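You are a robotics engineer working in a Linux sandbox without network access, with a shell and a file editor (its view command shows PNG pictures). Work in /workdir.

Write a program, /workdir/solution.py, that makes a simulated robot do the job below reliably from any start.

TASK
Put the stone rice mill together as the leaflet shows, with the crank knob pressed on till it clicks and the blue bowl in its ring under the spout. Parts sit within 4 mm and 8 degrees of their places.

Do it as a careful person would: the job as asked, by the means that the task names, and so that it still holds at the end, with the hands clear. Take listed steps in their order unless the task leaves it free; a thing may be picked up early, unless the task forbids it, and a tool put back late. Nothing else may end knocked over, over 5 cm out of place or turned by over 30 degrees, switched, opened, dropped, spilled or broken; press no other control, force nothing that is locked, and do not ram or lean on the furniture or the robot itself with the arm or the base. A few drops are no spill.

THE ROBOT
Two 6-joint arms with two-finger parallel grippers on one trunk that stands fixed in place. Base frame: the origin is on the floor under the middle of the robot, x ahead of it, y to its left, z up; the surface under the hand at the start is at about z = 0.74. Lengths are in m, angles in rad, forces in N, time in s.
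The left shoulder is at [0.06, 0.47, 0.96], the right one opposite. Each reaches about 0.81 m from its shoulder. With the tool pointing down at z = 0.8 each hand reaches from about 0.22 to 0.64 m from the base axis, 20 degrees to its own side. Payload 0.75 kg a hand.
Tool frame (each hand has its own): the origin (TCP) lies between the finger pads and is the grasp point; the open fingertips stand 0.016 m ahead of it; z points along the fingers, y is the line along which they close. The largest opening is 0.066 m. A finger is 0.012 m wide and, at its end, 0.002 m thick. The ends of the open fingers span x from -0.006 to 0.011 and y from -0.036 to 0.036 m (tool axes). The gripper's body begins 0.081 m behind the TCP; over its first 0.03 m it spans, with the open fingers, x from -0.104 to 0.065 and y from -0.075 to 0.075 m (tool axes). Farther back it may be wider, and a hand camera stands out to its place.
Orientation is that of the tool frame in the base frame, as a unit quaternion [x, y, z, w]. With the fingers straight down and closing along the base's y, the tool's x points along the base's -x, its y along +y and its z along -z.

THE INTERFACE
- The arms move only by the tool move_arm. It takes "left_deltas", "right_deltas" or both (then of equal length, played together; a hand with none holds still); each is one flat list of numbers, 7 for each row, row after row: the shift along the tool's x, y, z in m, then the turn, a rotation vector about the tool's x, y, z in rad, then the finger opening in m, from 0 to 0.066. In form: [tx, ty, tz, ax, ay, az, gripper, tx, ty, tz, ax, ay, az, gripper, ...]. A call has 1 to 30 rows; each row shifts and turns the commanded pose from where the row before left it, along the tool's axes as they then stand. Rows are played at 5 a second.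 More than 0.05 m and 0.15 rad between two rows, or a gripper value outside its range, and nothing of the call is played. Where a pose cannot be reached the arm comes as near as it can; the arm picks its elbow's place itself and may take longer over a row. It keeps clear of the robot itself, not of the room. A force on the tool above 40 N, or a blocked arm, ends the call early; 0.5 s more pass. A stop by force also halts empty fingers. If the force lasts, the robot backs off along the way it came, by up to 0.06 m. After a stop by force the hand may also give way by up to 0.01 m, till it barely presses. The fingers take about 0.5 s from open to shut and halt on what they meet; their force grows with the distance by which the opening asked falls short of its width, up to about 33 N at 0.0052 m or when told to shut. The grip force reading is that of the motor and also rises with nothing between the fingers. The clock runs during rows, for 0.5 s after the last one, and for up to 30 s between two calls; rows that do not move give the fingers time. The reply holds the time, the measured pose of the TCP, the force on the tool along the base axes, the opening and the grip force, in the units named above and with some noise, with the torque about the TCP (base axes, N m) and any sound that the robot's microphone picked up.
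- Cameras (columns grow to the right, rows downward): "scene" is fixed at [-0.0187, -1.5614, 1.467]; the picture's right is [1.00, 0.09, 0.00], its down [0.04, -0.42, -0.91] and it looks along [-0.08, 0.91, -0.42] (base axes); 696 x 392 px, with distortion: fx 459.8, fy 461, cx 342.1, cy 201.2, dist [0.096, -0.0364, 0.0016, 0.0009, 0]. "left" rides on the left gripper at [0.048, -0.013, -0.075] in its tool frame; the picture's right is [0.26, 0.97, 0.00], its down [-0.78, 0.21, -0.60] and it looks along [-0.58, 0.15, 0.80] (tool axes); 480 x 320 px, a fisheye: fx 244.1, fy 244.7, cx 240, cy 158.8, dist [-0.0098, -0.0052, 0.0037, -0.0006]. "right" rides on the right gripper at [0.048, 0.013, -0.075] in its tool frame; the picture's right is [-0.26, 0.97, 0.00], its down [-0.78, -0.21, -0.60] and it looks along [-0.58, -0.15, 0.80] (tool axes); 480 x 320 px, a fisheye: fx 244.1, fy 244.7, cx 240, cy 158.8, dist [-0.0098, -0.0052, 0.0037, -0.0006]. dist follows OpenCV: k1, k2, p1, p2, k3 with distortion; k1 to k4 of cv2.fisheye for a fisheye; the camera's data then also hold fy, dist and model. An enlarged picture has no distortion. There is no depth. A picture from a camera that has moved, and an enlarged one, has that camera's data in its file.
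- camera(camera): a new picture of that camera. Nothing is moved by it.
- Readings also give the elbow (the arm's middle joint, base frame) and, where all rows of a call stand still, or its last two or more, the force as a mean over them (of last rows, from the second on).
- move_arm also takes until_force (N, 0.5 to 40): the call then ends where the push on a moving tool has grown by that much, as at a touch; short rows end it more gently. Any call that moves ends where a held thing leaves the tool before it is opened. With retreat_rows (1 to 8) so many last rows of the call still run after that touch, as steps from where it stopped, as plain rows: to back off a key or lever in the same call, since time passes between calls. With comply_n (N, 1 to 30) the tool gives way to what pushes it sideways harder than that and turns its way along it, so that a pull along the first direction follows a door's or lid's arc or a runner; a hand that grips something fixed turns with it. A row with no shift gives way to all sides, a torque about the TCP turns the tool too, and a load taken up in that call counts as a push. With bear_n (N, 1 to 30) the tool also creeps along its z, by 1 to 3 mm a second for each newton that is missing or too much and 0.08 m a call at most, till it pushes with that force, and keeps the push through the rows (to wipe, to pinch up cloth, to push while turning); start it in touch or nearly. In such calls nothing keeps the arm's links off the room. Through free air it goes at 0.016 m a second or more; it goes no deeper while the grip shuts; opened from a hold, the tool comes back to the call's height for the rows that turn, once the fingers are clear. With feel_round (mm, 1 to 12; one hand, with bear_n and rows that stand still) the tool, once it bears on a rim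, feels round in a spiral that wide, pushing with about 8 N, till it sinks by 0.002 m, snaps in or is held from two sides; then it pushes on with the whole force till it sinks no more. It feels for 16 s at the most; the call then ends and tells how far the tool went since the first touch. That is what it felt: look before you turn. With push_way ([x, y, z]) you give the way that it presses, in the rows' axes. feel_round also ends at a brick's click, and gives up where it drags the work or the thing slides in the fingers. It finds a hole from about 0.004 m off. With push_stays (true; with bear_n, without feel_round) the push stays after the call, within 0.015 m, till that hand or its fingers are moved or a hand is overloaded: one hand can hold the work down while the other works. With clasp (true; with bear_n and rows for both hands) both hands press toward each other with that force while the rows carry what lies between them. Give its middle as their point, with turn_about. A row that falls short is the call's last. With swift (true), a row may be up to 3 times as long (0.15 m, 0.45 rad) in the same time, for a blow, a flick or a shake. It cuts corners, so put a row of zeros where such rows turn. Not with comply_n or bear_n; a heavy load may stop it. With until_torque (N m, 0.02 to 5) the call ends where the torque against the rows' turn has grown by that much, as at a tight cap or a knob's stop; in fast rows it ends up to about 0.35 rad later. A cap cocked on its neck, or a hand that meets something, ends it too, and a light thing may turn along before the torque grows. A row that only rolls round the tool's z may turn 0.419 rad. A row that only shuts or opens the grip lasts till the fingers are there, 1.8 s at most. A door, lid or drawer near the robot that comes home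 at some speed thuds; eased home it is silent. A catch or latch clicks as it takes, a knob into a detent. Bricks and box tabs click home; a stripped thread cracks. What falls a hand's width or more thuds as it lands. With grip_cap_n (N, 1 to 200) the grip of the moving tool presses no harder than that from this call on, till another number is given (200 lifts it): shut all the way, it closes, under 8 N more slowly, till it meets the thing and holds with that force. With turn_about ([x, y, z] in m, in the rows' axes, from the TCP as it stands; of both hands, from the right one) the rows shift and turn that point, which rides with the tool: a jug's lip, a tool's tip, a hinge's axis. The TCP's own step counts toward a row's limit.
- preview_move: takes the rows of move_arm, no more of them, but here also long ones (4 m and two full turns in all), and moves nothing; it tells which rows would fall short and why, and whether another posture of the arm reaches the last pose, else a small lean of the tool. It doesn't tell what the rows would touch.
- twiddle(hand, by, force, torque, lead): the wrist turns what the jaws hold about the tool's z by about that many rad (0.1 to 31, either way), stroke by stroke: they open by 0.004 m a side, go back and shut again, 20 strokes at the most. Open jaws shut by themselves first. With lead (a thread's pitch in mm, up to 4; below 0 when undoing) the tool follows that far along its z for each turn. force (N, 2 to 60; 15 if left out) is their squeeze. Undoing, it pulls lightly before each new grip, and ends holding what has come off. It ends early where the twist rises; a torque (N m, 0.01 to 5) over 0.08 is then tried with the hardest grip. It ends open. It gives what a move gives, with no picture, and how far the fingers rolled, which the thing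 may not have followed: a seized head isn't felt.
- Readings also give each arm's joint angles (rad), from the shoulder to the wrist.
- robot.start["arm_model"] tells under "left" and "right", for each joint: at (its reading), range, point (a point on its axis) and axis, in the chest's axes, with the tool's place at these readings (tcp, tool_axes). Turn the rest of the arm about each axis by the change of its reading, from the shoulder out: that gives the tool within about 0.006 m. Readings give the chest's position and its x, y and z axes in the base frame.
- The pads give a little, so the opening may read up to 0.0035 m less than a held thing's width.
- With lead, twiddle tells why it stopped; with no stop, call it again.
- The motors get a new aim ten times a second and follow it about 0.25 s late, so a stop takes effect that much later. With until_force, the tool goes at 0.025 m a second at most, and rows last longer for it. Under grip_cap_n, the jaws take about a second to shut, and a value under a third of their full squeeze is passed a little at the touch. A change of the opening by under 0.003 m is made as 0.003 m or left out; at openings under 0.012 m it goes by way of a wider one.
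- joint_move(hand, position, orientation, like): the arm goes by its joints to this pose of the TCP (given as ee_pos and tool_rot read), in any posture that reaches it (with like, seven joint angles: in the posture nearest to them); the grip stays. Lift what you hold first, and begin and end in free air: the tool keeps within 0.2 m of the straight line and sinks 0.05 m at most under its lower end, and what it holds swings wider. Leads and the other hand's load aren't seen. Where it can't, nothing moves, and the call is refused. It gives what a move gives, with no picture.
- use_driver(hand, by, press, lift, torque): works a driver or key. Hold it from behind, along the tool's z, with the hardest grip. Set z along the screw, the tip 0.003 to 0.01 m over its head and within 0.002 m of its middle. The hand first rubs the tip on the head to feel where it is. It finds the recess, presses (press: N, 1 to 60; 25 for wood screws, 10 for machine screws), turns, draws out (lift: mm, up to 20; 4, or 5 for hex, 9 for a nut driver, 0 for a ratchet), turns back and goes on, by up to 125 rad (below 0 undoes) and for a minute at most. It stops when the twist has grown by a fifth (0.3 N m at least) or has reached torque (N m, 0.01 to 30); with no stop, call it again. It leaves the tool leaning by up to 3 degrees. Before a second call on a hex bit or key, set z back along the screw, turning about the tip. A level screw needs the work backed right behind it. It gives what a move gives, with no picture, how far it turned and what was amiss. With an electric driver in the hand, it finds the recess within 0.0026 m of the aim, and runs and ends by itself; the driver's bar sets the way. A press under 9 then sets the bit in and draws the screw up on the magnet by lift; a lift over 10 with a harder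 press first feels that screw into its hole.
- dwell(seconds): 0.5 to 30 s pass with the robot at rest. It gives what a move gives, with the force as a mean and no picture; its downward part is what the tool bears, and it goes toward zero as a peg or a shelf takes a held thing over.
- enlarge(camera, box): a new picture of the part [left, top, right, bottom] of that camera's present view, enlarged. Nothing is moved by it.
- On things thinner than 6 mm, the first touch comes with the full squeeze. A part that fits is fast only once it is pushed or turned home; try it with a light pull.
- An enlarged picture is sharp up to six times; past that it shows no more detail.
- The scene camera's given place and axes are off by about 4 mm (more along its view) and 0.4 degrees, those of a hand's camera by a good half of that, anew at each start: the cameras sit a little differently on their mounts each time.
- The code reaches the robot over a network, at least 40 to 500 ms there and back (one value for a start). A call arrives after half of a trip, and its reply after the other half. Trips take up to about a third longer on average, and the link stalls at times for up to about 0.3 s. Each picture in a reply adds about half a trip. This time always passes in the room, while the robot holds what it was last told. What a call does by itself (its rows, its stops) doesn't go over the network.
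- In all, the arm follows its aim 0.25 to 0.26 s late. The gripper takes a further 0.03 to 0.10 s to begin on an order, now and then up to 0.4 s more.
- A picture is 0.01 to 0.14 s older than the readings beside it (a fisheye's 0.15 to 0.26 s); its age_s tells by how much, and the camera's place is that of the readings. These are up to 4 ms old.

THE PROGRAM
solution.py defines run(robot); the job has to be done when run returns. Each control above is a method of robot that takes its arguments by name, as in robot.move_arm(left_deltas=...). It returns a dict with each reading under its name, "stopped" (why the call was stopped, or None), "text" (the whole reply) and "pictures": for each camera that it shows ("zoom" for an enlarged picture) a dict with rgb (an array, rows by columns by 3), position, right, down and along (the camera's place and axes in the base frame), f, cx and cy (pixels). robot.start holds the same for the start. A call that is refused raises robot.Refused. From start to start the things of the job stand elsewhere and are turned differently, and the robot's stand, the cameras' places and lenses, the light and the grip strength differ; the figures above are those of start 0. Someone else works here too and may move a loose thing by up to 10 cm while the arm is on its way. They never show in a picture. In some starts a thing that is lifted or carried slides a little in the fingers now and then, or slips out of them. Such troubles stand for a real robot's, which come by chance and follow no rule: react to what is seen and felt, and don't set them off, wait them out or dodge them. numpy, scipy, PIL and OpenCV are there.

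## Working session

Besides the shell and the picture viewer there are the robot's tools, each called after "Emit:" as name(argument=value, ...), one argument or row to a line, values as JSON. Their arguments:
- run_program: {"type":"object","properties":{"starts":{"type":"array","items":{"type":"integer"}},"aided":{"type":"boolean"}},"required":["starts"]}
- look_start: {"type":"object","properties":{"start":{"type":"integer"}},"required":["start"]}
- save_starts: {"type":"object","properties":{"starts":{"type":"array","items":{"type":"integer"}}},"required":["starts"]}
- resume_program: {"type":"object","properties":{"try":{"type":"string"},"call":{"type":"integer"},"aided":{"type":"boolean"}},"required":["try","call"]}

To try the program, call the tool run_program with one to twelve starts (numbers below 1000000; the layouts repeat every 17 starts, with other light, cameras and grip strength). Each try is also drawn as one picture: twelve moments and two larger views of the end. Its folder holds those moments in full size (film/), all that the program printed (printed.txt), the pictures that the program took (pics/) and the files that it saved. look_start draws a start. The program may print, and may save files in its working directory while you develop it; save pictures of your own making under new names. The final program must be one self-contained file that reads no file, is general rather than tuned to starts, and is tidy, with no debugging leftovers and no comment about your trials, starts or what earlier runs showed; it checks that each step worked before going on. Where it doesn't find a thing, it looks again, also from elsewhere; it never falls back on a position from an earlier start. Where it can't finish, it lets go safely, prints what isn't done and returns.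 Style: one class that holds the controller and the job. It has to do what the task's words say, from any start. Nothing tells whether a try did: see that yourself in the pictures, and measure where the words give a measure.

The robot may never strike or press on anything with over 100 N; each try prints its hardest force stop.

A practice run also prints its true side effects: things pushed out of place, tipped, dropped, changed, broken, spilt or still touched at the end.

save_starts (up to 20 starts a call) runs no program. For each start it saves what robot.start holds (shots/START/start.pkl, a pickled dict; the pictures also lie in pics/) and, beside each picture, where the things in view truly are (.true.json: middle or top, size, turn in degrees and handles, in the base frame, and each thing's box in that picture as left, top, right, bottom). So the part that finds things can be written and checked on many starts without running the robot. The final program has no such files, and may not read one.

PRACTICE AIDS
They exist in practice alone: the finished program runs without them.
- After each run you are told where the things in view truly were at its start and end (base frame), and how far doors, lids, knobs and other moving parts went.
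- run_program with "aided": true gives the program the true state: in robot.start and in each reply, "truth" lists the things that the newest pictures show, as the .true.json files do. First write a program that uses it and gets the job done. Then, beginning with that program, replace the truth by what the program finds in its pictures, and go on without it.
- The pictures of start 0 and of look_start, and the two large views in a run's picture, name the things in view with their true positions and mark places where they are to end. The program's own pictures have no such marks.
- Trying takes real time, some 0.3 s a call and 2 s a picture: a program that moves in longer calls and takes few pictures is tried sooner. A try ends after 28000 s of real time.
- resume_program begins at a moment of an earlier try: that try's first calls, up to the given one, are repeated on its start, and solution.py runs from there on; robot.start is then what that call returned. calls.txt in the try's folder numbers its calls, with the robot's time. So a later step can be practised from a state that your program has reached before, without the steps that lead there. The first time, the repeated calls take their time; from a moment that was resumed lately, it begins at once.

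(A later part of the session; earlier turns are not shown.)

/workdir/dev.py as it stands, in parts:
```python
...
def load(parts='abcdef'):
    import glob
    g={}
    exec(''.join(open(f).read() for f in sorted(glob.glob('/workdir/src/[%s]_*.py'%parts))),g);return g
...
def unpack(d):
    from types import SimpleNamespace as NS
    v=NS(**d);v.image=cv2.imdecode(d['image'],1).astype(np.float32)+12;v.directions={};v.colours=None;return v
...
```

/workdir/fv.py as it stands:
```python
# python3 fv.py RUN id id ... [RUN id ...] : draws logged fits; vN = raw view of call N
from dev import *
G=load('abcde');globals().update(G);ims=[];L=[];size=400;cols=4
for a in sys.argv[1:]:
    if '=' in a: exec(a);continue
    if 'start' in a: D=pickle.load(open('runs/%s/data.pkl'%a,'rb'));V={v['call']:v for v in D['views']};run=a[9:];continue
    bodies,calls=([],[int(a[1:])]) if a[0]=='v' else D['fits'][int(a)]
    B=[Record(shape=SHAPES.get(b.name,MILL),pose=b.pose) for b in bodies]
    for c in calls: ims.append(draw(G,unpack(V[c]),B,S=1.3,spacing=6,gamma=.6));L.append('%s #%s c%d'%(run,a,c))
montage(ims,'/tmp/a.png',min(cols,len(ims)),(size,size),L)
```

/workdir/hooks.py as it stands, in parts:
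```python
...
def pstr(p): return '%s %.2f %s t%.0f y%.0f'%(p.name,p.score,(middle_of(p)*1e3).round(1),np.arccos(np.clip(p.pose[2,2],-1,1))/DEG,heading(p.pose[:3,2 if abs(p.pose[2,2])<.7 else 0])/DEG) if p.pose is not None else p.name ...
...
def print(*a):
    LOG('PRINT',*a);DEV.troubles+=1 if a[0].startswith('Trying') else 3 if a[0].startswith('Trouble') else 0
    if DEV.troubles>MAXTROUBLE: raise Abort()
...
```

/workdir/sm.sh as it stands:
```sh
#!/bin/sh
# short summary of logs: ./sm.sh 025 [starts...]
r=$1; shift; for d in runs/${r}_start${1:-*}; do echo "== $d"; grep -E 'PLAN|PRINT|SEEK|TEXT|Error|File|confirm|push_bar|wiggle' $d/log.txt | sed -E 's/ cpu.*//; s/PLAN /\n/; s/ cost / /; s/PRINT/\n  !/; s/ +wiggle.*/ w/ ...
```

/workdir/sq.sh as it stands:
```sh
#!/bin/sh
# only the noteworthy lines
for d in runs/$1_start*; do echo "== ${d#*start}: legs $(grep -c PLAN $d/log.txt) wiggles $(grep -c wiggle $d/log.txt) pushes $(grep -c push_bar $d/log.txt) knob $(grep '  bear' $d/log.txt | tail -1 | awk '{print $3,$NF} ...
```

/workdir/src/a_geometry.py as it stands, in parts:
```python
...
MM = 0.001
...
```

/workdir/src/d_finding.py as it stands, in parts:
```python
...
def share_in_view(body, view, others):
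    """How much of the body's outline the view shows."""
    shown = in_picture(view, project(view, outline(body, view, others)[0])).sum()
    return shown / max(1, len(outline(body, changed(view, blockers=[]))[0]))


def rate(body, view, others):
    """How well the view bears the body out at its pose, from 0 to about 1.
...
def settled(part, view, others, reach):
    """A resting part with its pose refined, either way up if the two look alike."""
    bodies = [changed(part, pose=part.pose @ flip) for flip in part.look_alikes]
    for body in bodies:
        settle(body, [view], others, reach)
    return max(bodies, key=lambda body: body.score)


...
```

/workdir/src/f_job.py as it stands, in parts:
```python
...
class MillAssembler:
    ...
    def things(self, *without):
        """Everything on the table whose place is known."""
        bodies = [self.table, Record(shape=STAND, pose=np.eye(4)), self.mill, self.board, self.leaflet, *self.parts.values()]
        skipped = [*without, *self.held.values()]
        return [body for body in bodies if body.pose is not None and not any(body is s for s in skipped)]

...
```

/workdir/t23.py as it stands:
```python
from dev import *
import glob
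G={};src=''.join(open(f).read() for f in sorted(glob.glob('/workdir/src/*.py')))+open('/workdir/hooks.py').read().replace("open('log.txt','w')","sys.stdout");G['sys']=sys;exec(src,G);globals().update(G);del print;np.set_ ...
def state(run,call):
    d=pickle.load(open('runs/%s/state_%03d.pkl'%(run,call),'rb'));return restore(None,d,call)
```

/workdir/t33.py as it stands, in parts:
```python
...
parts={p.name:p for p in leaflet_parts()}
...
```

Emit:
run_program(
  starts=[158,164,170,172,173,174,175,176,178,180,182,185],
)

```text
start 158: the program ran to its end; ended at 1177 s after 760 calls; force stops 0; side effects: none; picture: runs/045_start158/film.png
truly, at the start (base frame, m): mill base middle [0.54, -0.031, 0.808], turned -89.0 degrees; pivot peg middle [0.374, -0.383, 0.775], turned 169.0 degrees; bronze bush middle [0.444, -0.448, 0.753], turned 0.0 degrees; top stone middle [0.587, 0.281, 0.782], turned -32.0 degrees; crank pin middle [0.429, -0.24, 0.797], turned 19.0 degrees; crank grip middle [0.355, 0.255, 0.779], turned 15.0 degrees; rice hopper middle [0.56, -0.368, 0.785], turned 117.0 degrees; small blue bowl middle [0.339, -0.065, 0.773], turned 115.0 degrees; crank knob middle [0.327, 0.128, 0.762], turned -54.0 degrees; mill board middle [0.5, -0.004, 0.753], turned -89.0 degrees
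truly, at the end (base frame, m): mill base middle [0.541, -0.031, 0.808], turned -89.0 degrees; pivot peg middle [0.541, 0.027, 0.864], turned -56.0 degrees; bronze bush middle [0.541, 0.026, 0.873], turned 127.0 degrees; top stone middle [0.542, 0.043, 0.894], turned 90.0 degrees; crank pin middle [0.542, 0.108, 0.949], turned 61.0 degrees; crank grip middle [0.542, 0.108, 0.956], turned 118.0 degrees; rice hopper middle [0.504, 0.026, 0.921], turned -107.0 degrees; small blue bowl middle [0.542, -0.142, 0.785], turned 102.0 degrees; crank knob middle [0.542, 0.108, 0.996], turned 79.0 degrees

start 164: the program ran to its end; ended at 956 s after 702 calls; force stops 0; side effects: none; picture: runs/045_start164/film.png
truly, at the start (base frame, m): mill base middle [0.492, -0.187, 0.808], turned -88.0 degrees; pivot peg middle [0.244, -0.352, 0.748], turned -76.0 degrees; bronze bush middle [0.494, -0.471, 0.761], turned 15.0 degrees; top stone middle [0.483, 0.109, 0.782], turned -70.0 degrees; crank pin middle [0.395, -0.49, 0.797], turned -46.0 degrees; crank grip middle [0.318, 0.107, 0.779], turned 85.0 degrees; rice hopper middle [0.658, -0.274, 0.773], turned -97.0 degrees; small blue bowl middle [0.476, -0.569, 0.773], turned -4.0 degrees; crank knob middle [0.286, 0.24, 0.762], turned 22.0 degrees; mill board middle [0.452, -0.16, 0.753], turned -88.0 degrees
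truly, at the end (base frame, m): mill base middle [0.493, -0.186, 0.808], turned -88.0 degrees; pivot peg middle [0.491, -0.129, 0.863], turned 113.0 degrees; top stone middle [0.49, -0.111, 0.894], turned 92.0 degrees; crank pin middle [0.488, -0.045, 0.949], turned 61.0 degrees; crank grip middle [0.488, -0.045, 0.956], turned 75.0 degrees; rice hopper middle [0.452, -0.129, 0.921], turned -66.0 degrees; small blue bowl middle [0.496, -0.298, 0.785], turned 27.0 degrees; crank knob middle [0.488, -0.045, 0.996], turned 114.0 degrees; mill board middle [0.452, -0.16, 0.753], turned -88.0 degrees

start 170: the program ran to its end; ended at 1034 s after 697 calls; force stops 0; side effects: none; picture: runs/045_start170/film.png
truly, at the start (base frame, m): mill base middle [0.482, -0.097, 0.808], turned -89.0 degrees; pivot peg middle [0.476, -0.524, 0.748], turned -7.0 degrees; bronze bush middle [0.401, -0.327, 0.761], turned -45.0 degrees; top stone middle [0.43, 0.173, 0.782], turned 87.0 degrees; crank pin middle [0.274, -0.318, 0.797], turned 160.0 degrees; crank grip middle [0.323, 0.091, 0.779], turned -126.0 degrees; rice hopper middle [0.516, -0.376, 0.785], turned 49.0 degrees; small blue bowl middle [0.304, -0.102, 0.773], turned -178.0 degrees; crank knob middle [0.311, 0.319, 0.762], turned 133.0 degrees; mill board middle [0.441, -0.071, 0.753], turned -89.0 degrees
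truly, at the end (base frame, m): mill base middle [0.482, -0.097, 0.808], turned -89.0 degrees; pivot peg middle [0.481, -0.04, 0.863], turned 126.0 degrees; bronze bush middle [0.481, -0.041, 0.873], turned -104.0 degrees; top stone middle [0.48, -0.024, 0.894], turned 92.0 degrees; crank pin middle [0.477, 0.041, 0.949], turned -112.0 degrees; crank grip middle [0.478, 0.04, 0.956], turned 114.0 degrees; rice hopper middle [0.442, -0.043, 0.921], turned 81.0 degrees; small blue bowl middle [0.485, -0.21, 0.785], turned 170.0 degrees; crank knob middle [0.477, 0.041, 0.996], turned 15.0 degrees

start 172: the program ran to its end; ended at 990 s after 812 calls; force stops 0; side effects: none; picture: runs/045_start172/film.png
truly, at the start (base frame, m): mill base middle [0.525, 0.074, 0.808], turned -164.0 degrees; pivot peg middle [0.561, -0.366, 0.748], turned 178.0 degrees; bronze bush middle [0.478, -0.249, 0.761], turned -91.0 degrees; top stone middle [0.657, 0.38, 0.782], turned 62.0 degrees; crank pin middle [0.363, -0.3, 0.785], turned -140.0 degrees; crank grip middle [0.497, 0.267, 0.779], turned -14.0 degrees; rice hopper middle [0.698, -0.18, 0.785], turned -126.0 degrees; small blue bowl middle [0.396, -0.168, 0.774], turned -104.0 degrees; crank knob middle [0.49, 0.457, 0.762], turned -13.0 degrees; mill board middle [0.551, 0.078, 0.753], turned -90.0 degrees
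truly, at the end (base frame, m): mill base middle [0.525, 0.074, 0.808], turned -164.0 degrees; pivot peg middle [0.58, 0.09, 0.863], turned -81.0 degrees; bronze bush middle [0.58, 0.089, 0.873], turned -51.0 degrees; top stone middle [0.597, 0.094, 0.894], turned 16.0 degrees; crank pin middle [0.66, 0.112, 0.949], turned -125.0 degrees; crank grip middle [0.66, 0.111, 0.956], turned 60.0 degrees; rice hopper middle [0.568, 0.125, 0.921], turned -74.0 degrees; small blue bowl middle [0.417, 0.043, 0.785], turned -98.0 degrees; crank knob middle [0.66, 0.112, 0.996], turned -131.0 degrees

start 173: the program ran to its end; ended at 1001 s after 805 calls; force stops 0; side effects: none; picture: runs/045_start173/film.png
truly, at the start (base frame, m): mill base middle [0.534, -0.09, 0.808], turned -92.0 degrees; pivot peg middle [0.491, -0.275, 0.775], turned -26.0 degrees; bronze bush middle [0.401, -0.402, 0.761], turned -110.0 degrees; top stone middle [0.499, 0.164, 0.782], turned -11.0 degrees; crank pin middle [0.429, -0.295, 0.797], turned -77.0 degrees; crank grip middle [0.351, 0.154, 0.779], turned 26.0 degrees; rice hopper middle [0.578, -0.344, 0.785], turned -124.0 degrees; small blue bowl middle [0.342, -0.172, 0.773], turned -121.0 degrees; crank knob middle [0.332, 0.227, 0.762], turned -29.0 degrees; mill board middle [0.495, -0.061, 0.753], turned -92.0 degrees
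truly, at the end (base frame, m): mill base middle [0.534, -0.089, 0.808], turned -92.0 degrees; bronze bush middle [0.538, -0.032, 0.873], turned 46.0 degrees; top stone middle [0.539, -0.014, 0.894], turned 88.0 degrees; crank pin middle [0.542, 0.051, 0.949], turned -36.0 degrees; crank grip middle [0.543, 0.051, 0.956], turned -98.0 degrees; rice hopper middle [0.5, -0.03, 0.921], turned -96.0 degrees; small blue bowl middle [0.529, -0.202, 0.785], turned -133.0 degrees; crank knob middle [0.542, 0.051, 0.996], turned -152.0 degrees

start 174: the program ran to its end; ended at 1026 s after 806 calls; force stops 0; side effects: none; picture: runs/045_start174/film.png
truly, at the start (base frame, m): mill base middle [0.492, 0.074, 0.808], turned -91.0 degrees; pivot peg middle [0.366, -0.223, 0.775], turned 30.0 degrees; bronze bush middle [0.299, -0.254, 0.761], turned 115.0 degrees; top stone middle [0.546, 0.342, 0.782], turned -83.0 degrees; crank pin middle [0.376, -0.279, 0.797], turned 21.0 degrees; crank grip middle [0.322, 0.176, 0.779], turned 125.0 degrees; rice hopper middle [0.659, -0.24, 0.761], turned 86.0 degrees; small blue bowl middle [0.323, -0.001, 0.773], turned 96.0 degrees; crank knob middle [0.303, 0.113, 0.762], turned -76.0 degrees; mill board middle [0.452, 0.103, 0.753], turned -91.0 degrees
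truly, at the end (base frame, m): mill base middle [0.492, 0.074, 0.808], turned -91.0 degrees; pivot peg middle [0.493, 0.132, 0.863], turned 55.0 degrees; bronze bush middle [0.493, 0.131, 0.873], turned 159.0 degrees; top stone middle [0.493, 0.149, 0.894], turned 90.0 degrees; crank pin middle [0.493, 0.214, 0.949], turned 75.0 degrees; crank grip middle [0.493, 0.214, 0.956], turned 140.0 degrees; rice hopper middle [0.454, 0.132, 0.921], turned 156.0 degrees; small blue bowl middle [0.491, -0.039, 0.785], turned 90.0 degrees; crank knob middle [0.493, 0.214, 0.996], turned -46.0 degrees; purple puto pack middle [0.446, -0.585, 0.762], turned 3.0 degrees

start 175: the program ran to its end; ended at 1004 s after 750 calls; force stops 0; side effects: none; picture: runs/045_start175/film.png
truly, at the start (base frame, m): mill base middle [0.54, -0.031, 0.808], turned -89.0 degrees; pivot peg middle [0.374, -0.383, 0.775], turned 169.0 degrees; bronze bush middle [0.444, -0.448, 0.753], turned 0.0 degrees; top stone middle [0.587, 0.281, 0.782], turned -32.0 degrees; crank pin middle [0.429, -0.24, 0.797], turned 19.0 degrees; crank grip middle [0.355, 0.255, 0.779], turned 15.0 degrees; rice hopper middle [0.56, -0.368, 0.785], turned 117.0 degrees; small blue bowl middle [0.339, -0.065, 0.773], turned 115.0 degrees; crank knob middle [0.327, 0.128, 0.762], turned -54.0 degrees; mill board middle [0.5, -0.004, 0.753], turned -89.0 degrees
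truly, at the end (base frame, m): mill base middle [0.541, -0.031, 0.808], turned -89.0 degrees; pivot peg middle [0.541, 0.026, 0.863], turned -55.0 degrees; bronze bush middle [0.541, 0.026, 0.873], turned -134.0 degrees; top stone middle [0.542, 0.043, 0.894], turned 90.0 degrees; crank pin middle [0.542, 0.108, 0.949], turned 61.0 degrees; crank grip middle [0.542, 0.109, 0.956], turned 117.0 degrees; rice hopper middle [0.503, 0.026, 0.921], turned -107.0 degrees; small blue bowl middle [0.542, -0.143, 0.785], turned 99.0 degrees; crank knob middle [0.542, 0.108, 0.996], turned 80.0 degrees

start 176: the program ran to its end; ended at 1039 s after 795 calls; force stops 0; side effects: none; picture: runs/045_start176/film.png
truly, at the start (base frame, m): mill base middle [0.533, 0.054, 0.808], turned -89.0 degrees; pivot peg middle [0.349, 0.104, 0.775], turned 2.0 degrees; bronze bush middle [0.543, -0.186, 0.761], turned 163.0 degrees; top stone middle [0.562, 0.378, 0.782], turned -98.0 degrees; crank pin middle [0.417, -0.325, 0.797], turned -3.0 degrees; crank grip middle [0.423, 0.376, 0.779], turned 95.0 degrees; rice hopper middle [0.692, -0.184, 0.773], turned 109.0 degrees; small blue bowl middle [0.337, 0.005, 0.773], turned -2.0 degrees; crank knob middle [0.429, 0.435, 0.762], turned -15.0 degrees; mill board middle [0.492, 0.08, 0.753], turned -89.0 degrees
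truly, at the end (base frame, m): mill base middle [0.533, 0.053, 0.808], turned -89.0 degrees; pivot peg middle [0.532, 0.111, 0.863], turned 9.0 degrees; top stone middle [0.533, 0.129, 0.894], turned 91.0 degrees; crank pin middle [0.532, 0.195, 0.949], turned 60.0 degrees; crank grip middle [0.532, 0.194, 0.956], turned 36.0 degrees; rice hopper middle [0.495, 0.111, 0.921], turned -100.0 degrees; small blue bowl middle [0.537, -0.058, 0.785], turned -20.0 degrees; crank knob middle [0.532, 0.195, 0.996], turned -86.0 degrees; purple puto pack middle [0.496, -0.635, 0.762], turned 3.0 degrees

start 178: the program ran to its end; ended at 885 s after 733 calls; force stops 0; side effects: none; picture: runs/045_start178/film.png
truly, at the start (base frame, m): mill base middle [0.541, -0.149, 0.808], turned -90.0 degrees; pivot peg middle [0.544, -0.527, 0.775], turned -76.0 degrees; bronze bush middle [0.511, -0.342, 0.761], turned 60.0 degrees; top stone middle [0.503, 0.164, 0.782], turned 101.0 degrees; crank pin middle [0.331, -0.367, 0.797], turned 113.0 degrees; crank grip middle [0.354, -0.029, 0.779], turned -155.0 degrees; rice hopper middle [0.645, -0.484, 0.785], turned 20.0 degrees; small blue bowl middle [0.326, -0.27, 0.773], turned 89.0 degrees; crank knob middle [0.35, 0.22, 0.762], turned -59.0 degrees; mill board middle [0.501, -0.122, 0.753], turned -90.0 degrees
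truly, at the end (base frame, m): mill base middle [0.542, -0.149, 0.808], turned -90.0 degrees; top stone middle [0.544, -0.073, 0.894], turned 91.0 degrees; crank pin middle [0.543, -0.008, 0.949], turned 39.0 degrees; crank grip middle [0.543, -0.008, 0.956], turned -101.0 degrees; rice hopper middle [0.505, -0.091, 0.921], turned 64.0 degrees; small blue bowl middle [0.543, -0.262, 0.785], turned 103.0 degrees; crank knob middle [0.543, -0.008, 0.996], turned -178.0 degrees

start 180: the program ran to its end; ended at 1011 s after 833 calls; force stops 0; side effects: none; picture: runs/045_start180/film.png
truly, at the start (base frame, m): mill base middle [0.491, -0.099, 0.808], turned -90.0 degrees; pivot peg middle [0.492, -0.459, 0.775], turned -36.0 degrees; bronze bush middle [0.402, -0.388, 0.761], turned 126.0 degrees; top stone middle [0.497, 0.211, 0.782], turned 45.0 degrees; crank pin middle [0.453, -0.391, 0.797], turned -86.0 degrees; crank grip middle [0.295, 0.057, 0.779], turned 0.0 degrees; rice hopper middle [0.663, -0.427, 0.761], turned -92.0 degrees; small blue bowl middle [0.309, -0.217, 0.773], turned -177.0 degrees; crank knob middle [0.284, 0.227, 0.762], turned -82.0 degrees; mill board middle [0.451, -0.072, 0.753], turned -90.0 degrees
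truly, at the end (base frame, m): mill base middle [0.492, -0.099, 0.808], turned -90.0 degrees; bronze bush middle [0.493, -0.042, 0.873], turned -169.0 degrees; top stone middle [0.494, -0.025, 0.894], turned 89.0 degrees; crank pin middle [0.495, 0.04, 0.949], turned -175.0 degrees; crank grip middle [0.496, 0.04, 0.956], turned -104.0 degrees; rice hopper middle [0.455, -0.043, 0.921], turned -128.0 degrees; small blue bowl middle [0.493, -0.212, 0.785], turned 180.0 degrees; crank knob middle [0.495, 0.04, 0.996], turned 161.0 degrees

start 182: the program ran to its end; ended at 1220 s after 873 calls; force stops 0; side effects: none; picture: runs/045_start182/film.png
truly, at the start (base frame, m): mill base middle [0.544, -0.107, 0.808], turned -90.0 degrees; pivot peg middle [0.521, -0.371, 0.775], turned 101.0 degrees; bronze bush middle [0.394, -0.113, 0.761], turned 50.0 degrees; top stone middle [0.579, 0.213, 0.782], turned -34.0 degrees; crank pin middle [0.327, -0.363, 0.797], turned 124.0 degrees; crank grip middle [0.424, 0.116, 0.779], turned 86.0 degrees; rice hopper middle [0.677, -0.343, 0.785], turned 106.0 degrees; small blue bowl middle [0.353, -0.25, 0.773], turned 126.0 degrees; crank knob middle [0.437, 0.241, 0.762], turned 150.0 degrees; mill board middle [0.504, -0.079, 0.753], turned -90.0 degrees
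truly, at the end (base frame, m): mill base middle [0.546, -0.106, 0.808], turned -90.0 degrees; bronze bush middle [0.547, -0.049, 0.873], turned -97.0 degrees; top stone middle [0.548, -0.031, 0.894], turned 90.0 degrees; crank pin middle [0.548, 0.034, 0.949], turned 165.0 degrees; crank grip middle [0.549, 0.034, 0.956], turned 175.0 degrees; rice hopper middle [0.51, -0.049, 0.921], turned 136.0 degrees; small blue bowl middle [0.546, -0.219, 0.785], turned 125.0 degrees; crank knob middle [0.548, 0.034, 0.996], turned 30.0 degrees

start 185: the program ran to its end; ended at 1237 s after 892 calls; force stops 0; side effects: none; picture: runs/045_start185/film.png
truly, at the start (base frame, m): mill base middle [0.496, 0.222, 0.808], turned -89.0 degrees; pivot peg middle [0.294, -0.199, 0.748], turned -179.0 degrees; bronze bush middle [0.354, -0.058, 0.761], turned 178.0 degrees; top stone middle [0.538, 0.52, 0.782], turned -128.0 degrees; crank pin middle [0.295, 0.072, 0.797], turned 132.0 degrees; crank grip middle [0.391, 0.505, 0.779], turned 57.0 degrees; rice hopper middle [0.578, 0.006, 0.785], turned 31.0 degrees; small blue bowl middle [0.325, 0.195, 0.773], turned 67.0 degrees; crank knob middle [0.236, 0.298, 0.75], turned -32.0 degrees; mill board middle [0.456, 0.248, 0.753], turned -89.0 degrees
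truly, at the end (base frame, m): mill base middle [0.496, 0.222, 0.808], turned -88.0 degrees; bronze bush middle [0.494, 0.279, 0.873], turned -105.0 degrees; top stone middle [0.495, 0.296, 0.894], turned 91.0 degrees; crank pin middle [0.495, 0.362, 0.949], turned 178.0 degrees; crank grip middle [0.494, 0.361, 0.956], turned 44.0 degrees; rice hopper middle [0.457, 0.279, 0.921], turned 47.0 degrees; small blue bowl middle [0.501, 0.11, 0.785], turned 81.0 degrees; crank knob middle [0.495, 0.362, 0.996], turned -89.0 degrees; purple puto pack middle [0.446, -0.485, 0.762], turned 3.0 degrees; mill board middle [0.456, 0.248, 0.753], turned -89.0 degrees
```

```bash
cd /workdir && ./sq.sh 045 | cut -c1-200; ./sm.sh 045 182 | cut -c1-160; ./sm.sh 045 185 | cut -c1-160
```

```text
== 158: legs 11 wiggles 6 pushes 1 knob -9 True pokes 0 bowl [-0.1  0.5 -0.3] True
== 164: legs 10 wiggles 1 pushes 0 knob -8 True pokes 0 bowl [ 0.3  0.9 -0.1] True
  SEEK bowl [ 0.48 -0.6   0.76]
== 170: legs 8 wiggles 5 pushes 2 knob -8 True pokes 0 bowl [-0.3 -0.1  0. ] True
== 172: legs 13 wiggles 5 pushes 0 knob -8 True pokes 0 bowl [ 0.1  0.7 -0.4] True
  SEEK stone [0.66 0.36 0.77]
  SEEK pin [ 0.51 -0.1   0.8 ]
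PRINT Trouble: the left hand met something on its way.
== 173: legs 10 wiggles 5 pushes 3 knob -9 True pokes 0 bowl [-0.4 -0.7 -0.4] True
== 174: legs 12 wiggles 2 pushes 0 knob -10 True pokes 0 bowl [ 0.2 -0.6  0.1] True
== 175: legs 10 wiggles 6 pushes 1 knob -5 True pokes 0 bowl [ 0.1  0.3 -0.2] True
== 176: legs 11 wiggles 6 pushes 0 knob -10 True pokes 0 bowl [-0.2  0.9  0.3] True
  SEEK bowl [0.34 0.   0.77]
== 178: legs 10 wiggles 3 pushes 2 knob -11 True pokes 0 bowl [ 0.9  0.3 -0.1] True
== 180: legs 11 wiggles 6 pushes 1 knob -10 True pokes 1 bowl [ 1.7 -0.2  0. ] True
  SEEK knob [0.29 0.23 0.76]
PRINT Trouble: the bowl did not stay in its seat.
== 182: legs 10 wiggles 5 pushes 4 knob -8 True pokes 0 bowl [ 0.9  0.7 -0.2] True
== 185: legs 12 wiggles 0 pushes 2 knob -11 True pokes 1 bowl [1.3 0.3 0.2] True
  SEEK bush [ 0.35 -0.06  0.76]
== runs/045_start182
peg right 2.8 25 seat t=149 w w ok#16 0.89/118 0.75 [ 0.3 0.2 -0.1] True
bush right 2.8 25 seat t=242 w w w ok#25 0.89/224 0.83 [-0.2 0.1 -0.3] True
stone left 5.4 20 [0.37 0.02 0.75] t=329
stone right 3.3 30 seat t=416 ok#39 0.83/310 0.79 [ 0.3 -0.1 0.1] True push c326 -50.0 push c359 -50.0 push c399 -19.2 push c438 1.5
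pin right 3.4 0 [ 0.37 -0.11 0.75] t=759
pin left 2.1 35 seat t=822 ok#74 0.89/204 0.80 [-0.2 -0. -1.7] True
grip left 3.2 40 seat t=900 ok#82 0.89/166 0.81 [ 0.3 -0.2 -0.4] True
knob left 3.9 40 seat t=988 heard: snap ok#89 0.88/217 0.83 [-0.1 -1. -1.7] True
hopper right 1.9 25 seat t=1068 ok#97 0.88/345 0.81 [ 0.2 -0.2 0.3] True
bowl right 1.4 12 seat t=1140 ok#104 0.86/373 0.80 [ 0.9 0.7 -0.2] True
 ! The mill is put together.
== runs/045_start185
peg right 7.5 39^ [0.36 0.06 0.75] t=169
peg left 1.8 0 seat t=239 ok#28 0.84/123 0.71 [-0. 0.2 -0.2] True
bush left 2.3 15 seat t=326 SEEK bush [ 0.35 -0.06 0.76]
bush left 2.7 25 seat t=355 ok#47 0.77/252 0.55 [ 3.7 -2.1 2.6] True
stone left 3.3 25 seat t=436 ok#57 0.81/317 0.82 [ 0.4 -1.2 0.2] True push c351 44.7 push c389 -3.1
pin left 1.2 0 seat t=649 ok#72 0.88/171 0.81 [-0.7 -0.1 -2.1] True
grip left 1.2 0 seat t=730 ok#79 0.88/198 0.88 [-0.6 -0.8 -0.6] True
knob left 14.3 10^ [0.32 0.05 0.77] t=816
knob right 12.2 40^ [ 0.39 -0.13 0.76] t=876
knob left 4.4 40 seat t=938 ok#93 0.91/201 0.89 [1.5 2. 1.4] True heard: snap
hopper left 3.2 35 seat t=1062 ok#101 0.88/354 0.81 [0.2 0.3 0.3] True
bowl left 1.4 12 seat t=1139 ok#111 0.85/343 0.80 [1.3 0.3 0.2] True
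 ! The mill is put together.
```

```bash
cd /workdir && ./sm.sh 045 172 | cut -c1-170; grep -n -B14 -A12 "RAISE" runs/045_start172/log.txt | cut -c1-170; grep -n -B6 -A22 "RAISE" runs/045_start180/log.txt | cut -c1-170
```

```text
== runs/045_start172
peg right 7.2 33^ seat t=138 ok#14 0.88/113 0.76 [-0.1 0.2 -0. ] True
bush right 5.5 10 [ 0.47 -0.09 0.75] t=210
bush left 3.7 35 seat t=261 ok#29 0.88/195 0.86 [ 0.1 0.4 -0.2] True
stone left 7.9 25 drag t=324
stone left 4.4 45 seat t=360 SEEK stone [0.66 0.36 0.77] ok#46 0.78/315 0.80 [ 0.9 -0.9 -0.5] True
pin right 6.0 5 [ 0.51 -0.1 0.75] t=490
pin left 4.9 50 seat t=542 SEEK pin [ 0.51 -0.1 0.8 ]
 ! Trouble: the left hand met something on its way.
pin left 5.0 50 seat t=586 w ok#64 0.86/172 0.83 [ 0.9 -0.2 -2.1] True
grip left 4.8 55 seat t=658 w w w w ok#71 0.89/171 0.82 [-0.2 -0.6 -0.6] True
knob left 5.1 50 seat t=744 heard: snap ok#78 0.89/221 0.93 [ 1.1 0.3 -0.6] True
hopper right 8.4 40 [ 0.51 -0.1 0.75] t=813
hopper left 4.7 45 seat t=860 ok#87 0.87/304 0.56 [-3.6 0.2 0.3] True
bowl right 1.5 16 seat t=924 ok#93 0.86/363 0.79 [ 0.1 0.7 -0.4] True
 ! The mill is put together.
354-    s429 err [ 451.6  -46.6 -285.2] [ 24.1 -36.9 -20.3] aim [ 5.6 -1.4 -0.1] F [-1. -1.  4.]
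355-    s430 err [ 411.9  -14.8 -272.8] [ 23.5 -33.7 -16.7] aim [6.7 2.1 5.5] F [-6. -1. -5.]
356-    s431 err [ 364.7    1.1 -261.3] [ 21.1 -29.5 -13.3] aim [5.3 1.2 8.4] F [-8. -0. -4.]
357-    s432 err [ 318.5   10.2 -252.2] [ 18.9 -24.9 -10.8] aim [6.8 1.5 8.6] F [-9.  1. -3.]
358-    s433 err [ 269.4   12.4 -243.3] [ 15.8 -21.   -8.7] aim [ 5.6 -0.   8.2] F [-9. -0. -3.]
359-    s434 err [ 220.1   14.6 -234.2] [ 12.7 -16.4  -6.4] aim [4.4 1.3 8.9] F [-10.  -0.  -3.]
360-    s435 err [ 173.6   12.5 -226.4] [  9.7 -11.7  -4.7] aim [5.9 1.2 8.6] F [-12.   1.  -2.]
361-    s436 err [ 127.    11.1 -215.7] [ 6.9 -7.5 -2.8] aim [ 6.9  3.3 10.6] F [-13.   0.  -1.]
362-    s437 err [  78.8    4.5 -204. ] [ 3.7 -3.6 -1.7] aim [ 6.1  1.8 12.8] F [-14.   0.  -1.]
363-    s438 err [  28.1    1.4 -191. ] [ 1.1  1.  -0.1] aim [ 2.5  2.2 14.4] F [-19.  -0.  -3.]
364-    s439 err [   8.    -2.  -183.8] [0.2 1.9 0.3] aim [ 0.5 -0.1 12.1] F [-23.   1.  -2.]
365-    s440 err [   3.2   -2.5 -182.9] [0.3 2.5 0.2] aim [ 1.2 -2.   4. ] F [-22.   0.   1.]
366-    s441 err [  -0.7   -3.2 -180.9] [ 0.4  2.5 -0.1] aim [-0.6 -4.4 -3.1] F [-22.   0.   3.]
367-    s442 err [  -0.1   -3.4 -178.5] [ 0.3  2.3 -0.2] aim [-0.6 -6.8 -9.6] F [ 1.  0. 10.]
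368:  RAISE approach the left hand met something on its way
369-PRINT Trouble: the left hand met something on its way.
370-SNAP 446 
371-    review#58 knob 0.59 [496.9 455.9 762.2] t0 y0
372-    review#59 hopper 0.51 [ 699.8 -183.6  785.2] t0 y0
373-PLAN pin left cost 5.0 50 seat t=586 cpu 1.1
374-  refresh#60 pin 1.00 [510.4 -99.9 798. ] t0 y-45 cpu 0.3
375-    s454 err [  0.5  -2.9 -54.5] [ 0.2 -0.7 -0.2] aim [ 3.  -3.6  7.4] F [-2.  0.  5.]
376-    s455 err [  0.   -1.4 -46.5] [-0.   0.   0.2] aim [ 2.8 -4.3  6.4] F [ 2. -1.  5.]
377-    s456 err [  1.1   0.6 -36.8] [0.1 0.1 0.3] aim [ 3.8 -3.4  7.1] F [2. 0. 4.]
378-    s457 err [  2.5   0.8 -22.5] [ 0.  -0.7  0.4] aim [ 6.  -2.8 12.4] F [-15.   1.   4.]
379-    s458 err [  0.9   0.7 -13.9] [ 0.1 -0.3  0.1] aim [ 6.1 -2.5 12.2] F [-18.   2.   5.]
380-    s459 err [ 1.2  0.2 -9. ] [-0.1 -0.4  0.2] aim [ 7.  -2.5 12.7] F [-17.   1.   5.]
675-    s753 err [ 0.4  0.6 -0.6] [ 0.1 -0.1 -0.5] aim [  0.5 -11.3   1.2] F [-10.   4.   7.]
676-  load#95 c756 bowl 0.80 slid [-0.1  0.1 -0.3] [-0.1 -0.   0. ] tilt 0.1 | tgt 0.72/605 [ 2.9 -0.7 -0.4] rel [ 0.3 -0.4 -3.3] cpu 0.5
677-  load#96 c756 bowl 0.80 slid [-0.1 -0.1  0.1] [0. 0. 0.] tilt 0.0 | tgt 0.72/604 [ 3.  -0.6 -0.5] rel [ 0.4 -0.5 -3.4] cpu 0.5
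678-  fingers 757 27.0 -> 27.2  0N
679-    rose 34 of 31
680-  confirm#97 bowl 0.84/365 0.74 [ 2.3 -1.4 -0.1] False
681:  RAISE insert the bowl did not stay in its seat
682-PRINT Trouble: the bowl did not stay in its seat.
683-    rose 54 of 50
684-  fingers 766 66.0 -> 66.1  0N
685-SNAP 766 
686-PLAN bowl right cost 1.4 12 seat t=944 cpu 0.2
687-  refresh#98 bowl 1.00 [ 497.1 -211.4  784.6] t0 y15 cpu 0.3
688-    s770 err [  0.2   0.5 -31.8] [ 0.2 -0.4  0.4] aim [3.  1.4 3.8] F [-4. -1.  2.]
689-    s771 err [ -2.8  -0.4 -23.9] [-0.   0.6 -0. ] aim [0.1 0.8 2.8] F [ 0. -1.  4.]
690-    s772 err [ -0.7  -0.5 -15.1] [-0.1  0.1 -0.1] aim [0.2 0.4 2.6] F [ 2. -1.  4.]
691-    s773 err [-0.1 -0.3 -9.6] [-0. -0. -0.] aim [0.3 0.3 3.1] F [ 2. -1.  4.]
692-    s774 err [-0.1 -0.1 -6.9] [ 0.1 -0.1 -0. ] aim [0.2 0.3 3.5] F [ 0. -0.  4.]
693-    s775 err [ 0.4 -0.3 -5.5] [ 0.1 -0.1 -0.1] aim [ 0.7 -0.   3.4] F [1. 0. 4.]
694-    s776 err [ 0.5 -0.2 -4. ] [ 0.1 -0.1 -0.2] aim [ 1.  -0.2  3.4] F [-1.  0.  4.]
695-    s777 err [ 0.4 -0.1 -2.4] [ 0.1 -0.2 -0.2] aim [ 1.3 -0.2  3.5] F [-1. -1.  4.]
696-    s778 err [ 0.  -1.4 -1.4] [-0.4  0.2 -0.4] aim [ 1.2 -1.6  3.1] F [-1. -0.  4.]
697-    s779 err [ 0.8 -0.5  1.8] [-0.3 -0.3  0. ] aim [ 2.  -1.7  4.7] F [-6.  0.  4.]
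698-  approached c779 [ 0.9 -0.1  1.8]
699-  fingers 780 0.0 -> 2.0  33N
700-    rose 12 of 30
701- insert 781 12 [ 0.37  0.68  1.43  0.25  1.02 -0.02]
702-  watch 2 0.38
703-  load#99 c785 bowl 0.76 slid [ 0.5 -1.9 -0.3] [ 0.8 -0.  -0. ] tilt 0.5 | tgt 0.70/784 [-0.2  0.6  0.9] rel [ 3.5 -4.3  8.7] cpu 0.4
```

```bash
cd /workdir && export OMP_NUM_THREADS=1 && grep -n -B4 -A7 "SEEK" runs/045_start172/log.txt | cut -c1-150; grep -n -B4 -A6 "SEEK" runs/045_start176/log.txt runs/045_start180/log.txt runs/045_start185/log.txt -h | cut -c1-150
```

```text
207-    review#37 knob 0.66 [496.5 455.7 762.3] t0 y0
208-    review#38 hopper 0.40 [ 699.7 -183.9  785.2] t0 y0
209-PLAN stone left cost 4.4 45 seat t=360 cpu 6.9
210-    identify#39 stone 0.03 [684.7 337.2 771. ] t0 y-88 cpu 3.0
211:  SEEK stone [0.66 0.36 0.77]
212-  fingers 280 66.0 -> 65.8  0N
213-  scan 280 left [0.66 0.36 0.75]
214-    identify#40 stone 0.95 [655.  364.3 770.9] t0 y24 cpu 2.3
215-surveyed 282 cpu 0 
216-   stone 1.00 [655.  364.3 770.9] t0 y24
217-  refresh#41 stone 1.00 [655.  364.3 770.9] t0 y24 cpu 7.1
218-    s283 err [  92.8   -0.  -180.2] [ 14.1 -42.1  28.5] aim [ 0.7 -1.4 18. ] F [22. -0.  4.]
--
341-    review#53 knob 0.55 [497.1 455.5 762.2] t0 y0
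342-    review#54 hopper 0.44 [ 699.6 -183.9  785.2] t0 y0
343-PLAN pin left cost 4.9 50 seat t=542 cpu 1.0
344-    identify#55 pin 0.17 [ 513.1 -101.9  798.9] t0 y0 cpu 1.0
345:  SEEK pin [ 0.51 -0.1   0.8 ]
346-  fingers 423 66.0 -> 65.8  0N
347-  scan 424 right [ 0.51 -0.1   0.75]
348-    identify#56 pin 0.70 [ 512.  -100.8  798.3] t0 y0 cpu 2.6
349-surveyed 426 cpu 0 
350-   pin 1.00 [ 512.  -100.8  798.3] t0 y0
351-  refresh#57 pin 1.00 [ 512.  -100.8  798.3] t0 y0 cpu 4.9
352-    s427 err [ 509.6 -126.1 -283. ] [ 22.4 -44.6 -27.7] aim [ 0.  -4.2  4.3] F [8. 4. 5.]
244-    review#74 grip 0.70 [422.7 373.6 780.7] t0 y0
245-    review#75 knob 0.91 [429.9 433.4 762.3] t0 y0
246-    review#76 hopper 0.25 [ 692.9 -184.4  774.2] t0 y0
247-    review#77 bowl 0.00 [351.    8.7 773. ] t0 y0
248:  SEEK bowl [0.34 0.   0.77]
249-  scan 311 left [0.34 0.   0.75]
250-    identify#78 bowl 1.13 [401.4  44.2 772.4] t0 y0 cpu 0.4
251-PLAN stone left cost 2.7 20 seat t=473 cpu 2.7
252-  refresh#79 stone 1.00 [563.8 394.2 771.1] t0 y-98 cpu 0.6
253-    s316 err [  0.4   1.7 -30.1] [ 0.1 -0.3 -0.1] aim [5.3 2.5 5.9] F [-9.  1.  2.]
254-    s317 err [ -2.8   1.6 -23.9] [0.1 0.3 0.1] aim [2.4 3.6 3.1] F [ 1. -1.  4.]
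--
375-    review#58 knob 1.12 [285.8 227.1 763. ] t0 y0
376-    review#59 hopper 0.76 [ 668.3 -423.4  761.2] t73 y0
377-    review#60 bowl 1.26 [ 313.4 -214.9  772.7] t0 y0
378-PLAN knob left cost 3.3 30 seat t=567 cpu 1.8
379:  SEEK knob [0.29 0.23 0.76]
380-  fingers 449 66.0 -> 66.1  0N
381-  scan 449 left [0.29 0.23 0.75]
382-    identify#61 knob 0.64 [306.4 162.5 762.5] t0 y0 cpu 2.1
383-surveyed 451 cpu 0 
384-   knob 1.00 [306.4 162.5 762.5] t0 y0
385-  refresh#62 knob 1.00 [306.4 162.5 762.5] t0 y0 cpu 6.3
--
143-    review#32 grip 0.81 [387.9 506.4 779.9] t0 y0
144-    review#33 bowl 1.28 [321.7 195.9 771.5] t0 y0
145-PLAN bush left cost 2.3 15 seat t=326 cpu 0.1
146-    identify#34 bush 0.00 [334.6 -63.4 774.9] t90 y-165 cpu 4.9
147:  SEEK bush [ 0.35 -0.06  0.76]
148-  fingers 212 66.0 -> 65.7  0N
149-  scan 213 right [ 0.35 -0.06  0.75]
150-    identify#35 bush 0.76 [ 336.  -118.   760.3] t0 y0 cpu 1.5
151-surveyed 215 cpu 0 
152-   bush 1.00 [ 336.  -118.   760.3] t0 y0
153-  refresh#36 bush 1.00 [ 336.  -118.   760.3] t0 y0 cpu 7.1
```

```bash
cd /workdir && export OMP_NUM_THREADS=1 && python3 fv.py size=380 cols=4 045_start172 39 41 55 57 60 045_start180 97 045_start185 47; grep -n "refresh#\|identify#" runs/045_start172/log.txt | sed -n 10,30p | cut -c1-120
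```

```text
18:    identify#9 peg 0.89 [ 561.1 -368.1  747.6] t92 y87 cpu 1.6
29:  refresh#10 peg 1.00 [ 562.7 -368.8  749.2] t90 y-92 cpu 0.5
91:  refresh#19 bush 1.00 [ 478.  -250.1  762.3] t0 y30 cpu 0.4
135:  refresh#25 bush 1.00 [468.4 -85.3 761.8] t0 y-60 cpu 0.5
191:  refresh#34 stone 1.00 [653.7 361.9 770.6] t0 y62 cpu 0.6
210:    identify#39 stone 0.03 [684.7 337.2 771. ] t0 y-88 cpu 3.0
214:    identify#40 stone 0.95 [655.  364.3 770.9] t0 y24 cpu 2.3
217:  refresh#41 stone 1.00 [655.  364.3 770.9] t0 y24 cpu 7.1
301:  refresh#51 pin 1.00 [ 362.3 -300.5  786. ] t0 y30 cpu 0.3
344:    identify#55 pin 0.17 [ 513.1 -101.9  798.9] t0 y0 cpu 1.0
348:    identify#56 pin 0.70 [ 512.  -100.8  798.3] t0 y0 cpu 2.6
351:  refresh#57 pin 1.00 [ 512.  -100.8  798.3] t0 y0 cpu 4.9
374:  refresh#60 pin 1.00 [510.4 -99.9 798. ] t0 y-45 cpu 0.3
435:  refresh#67 grip 1.00 [501.1 265.1 780.4] t0 y-105 cpu 0.2
510:  refresh#74 knob 1.00 [494.5 456.6 762.6] t0 y90 cpu 0.4
567:  refresh#81 hopper 1.00 [ 698.  -183.   785.7] t0 y30 cpu 0.2
603:  refresh#83 hopper 1.00 [ 508.7 -101.2  785.7] t0 y-45 cpu 0.2
656:  refresh#88 bowl 1.00 [ 396.5 -168.   773.1] t0 y15 cpu 0.2
```

View /tmp/a.png

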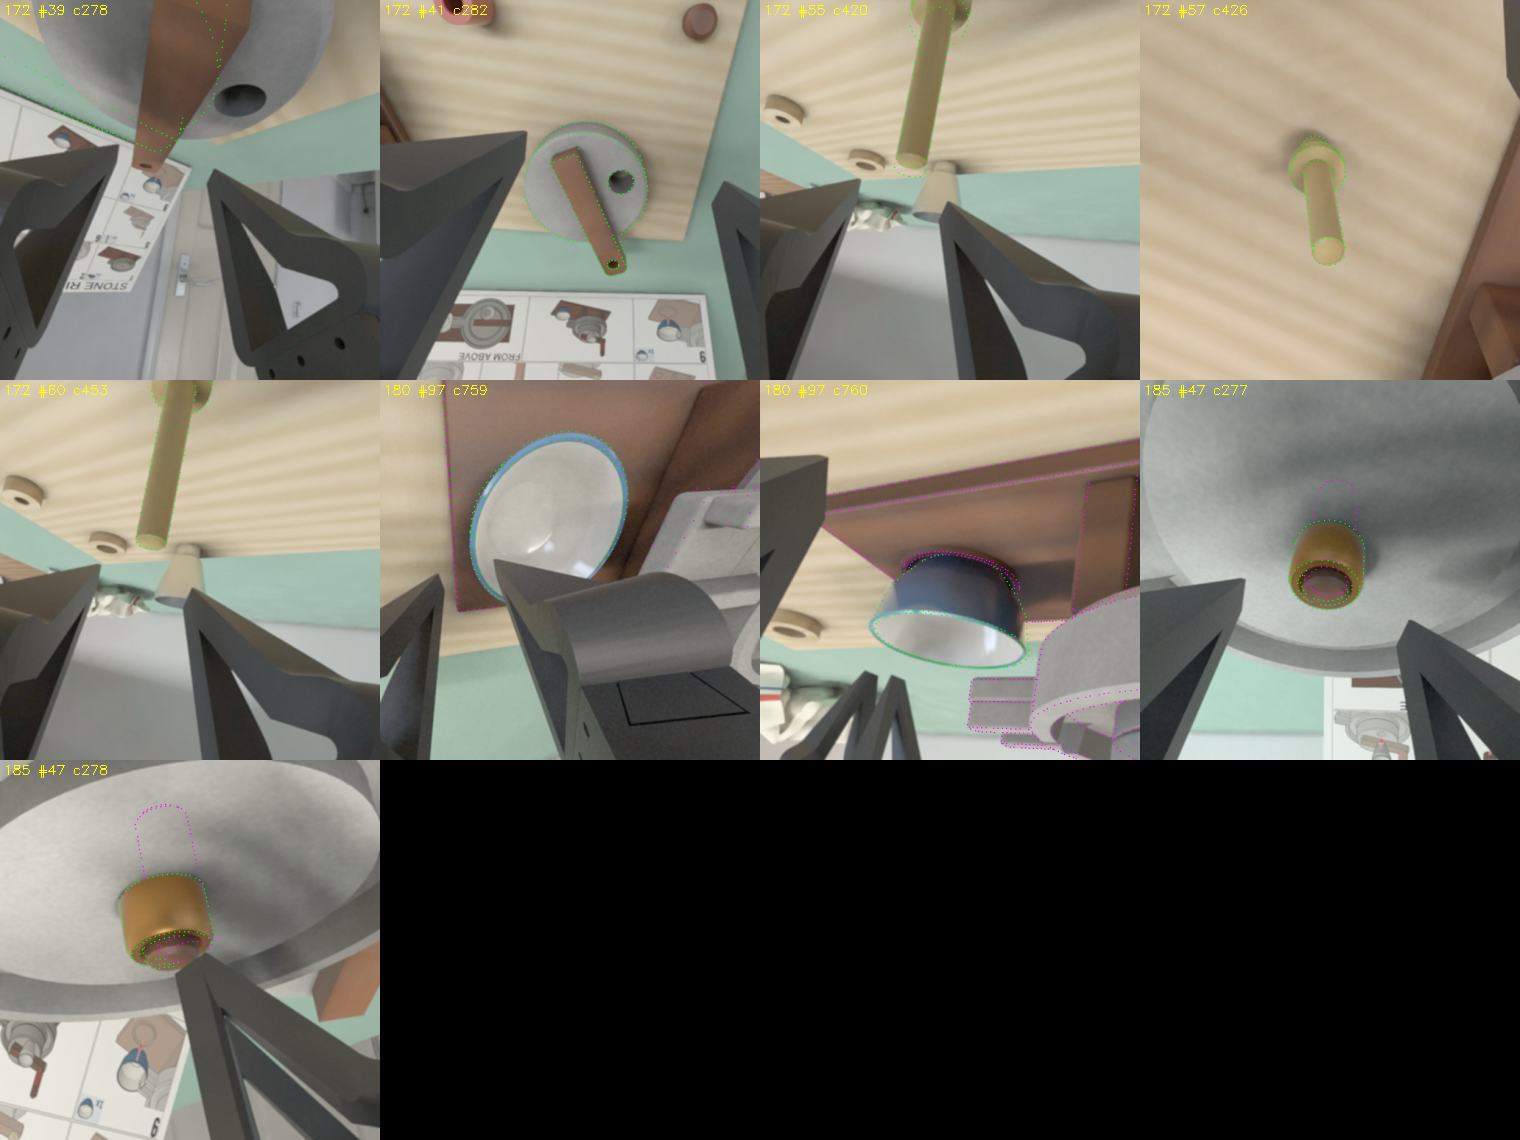

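```bash
cd /workdir && export OMP_NUM_THREADS=1 && grep -n "SNAP" runs/045_start172/log.txt | head -12 && cat > t50.py <<'E'
from t23 import *
run='045_start172'
D=pickle.load(open('runs/%s/data.pkl'%run,'rb'));V={v['call']:v for v in D['views']}
snaps=[int(l.split()[1]) for l in open('runs/%s/log.txt'%run) if l.startswith('SNAP')]
for name,c in(('stone',278),('pin',420),('pin',453)):
    m=state(run,max(s for s in snaps if s<c));p=m.parts[name]
    v=unpack(V[c]);v.call=c
    b=settled(p,v,m.things(p),10*MM);print(c,pstr(p),'->',pstr(b),b.match,b.seen,rate(b,v,m.things(p)),share_in_view(b,v,m.things(p)))
    if name=='stone':
        p.pose=D['fits'][41][0][0].pose
        b=settled(p,v,m.things(p),10*MM);print(c,pstr(p),'->',pstr(b),b.match,b.seen,rate(b,v,m.things(p)),share_in_view(b,v,m.things(p)))
E
python3 t50.py
```

```text
3:SNAP 48 
84:SNAP 132 
128:SNAP 178 
184:SNAP 241 
203:SNAP 267 
296:SNAP 366 
339:SNAP 408 
370:SNAP 446 
430:SNAP 507 
505:SNAP 580 
564:SNAP 648 
601:SNAP 683 
278 stone 1.00 [655.1 364.8 770.4] t0 y24 -> stone 0.42 [658.7 366.3 770.6] t0 y24 0.7692424536261582 184 0.5286733813690407 0.9064039408866995
278 stone 1.00 [655.  364.3 770.9] t0 y24 -> stone 0.56 [655.  365.1 771.1] t0 y24 0.814133013591775 182 0.5957873158778382 0.896551724137931
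420 pin 1.00 [ 511.9 -101.3  797.5] t0 y45 -> pin 0.64 [510.2 -99.9 796.9] t0 y45 0.8816690111195274 79 0.5330577531489606 0.6639344262295082
453 pin 1.00 [ 512.  -100.8  798.3] t0 y-45 -> pin 0.62 [510.4 -99.9 798. ] t0 y-45 0.8653938195028751 82 0.5493129963490285 0.656
```

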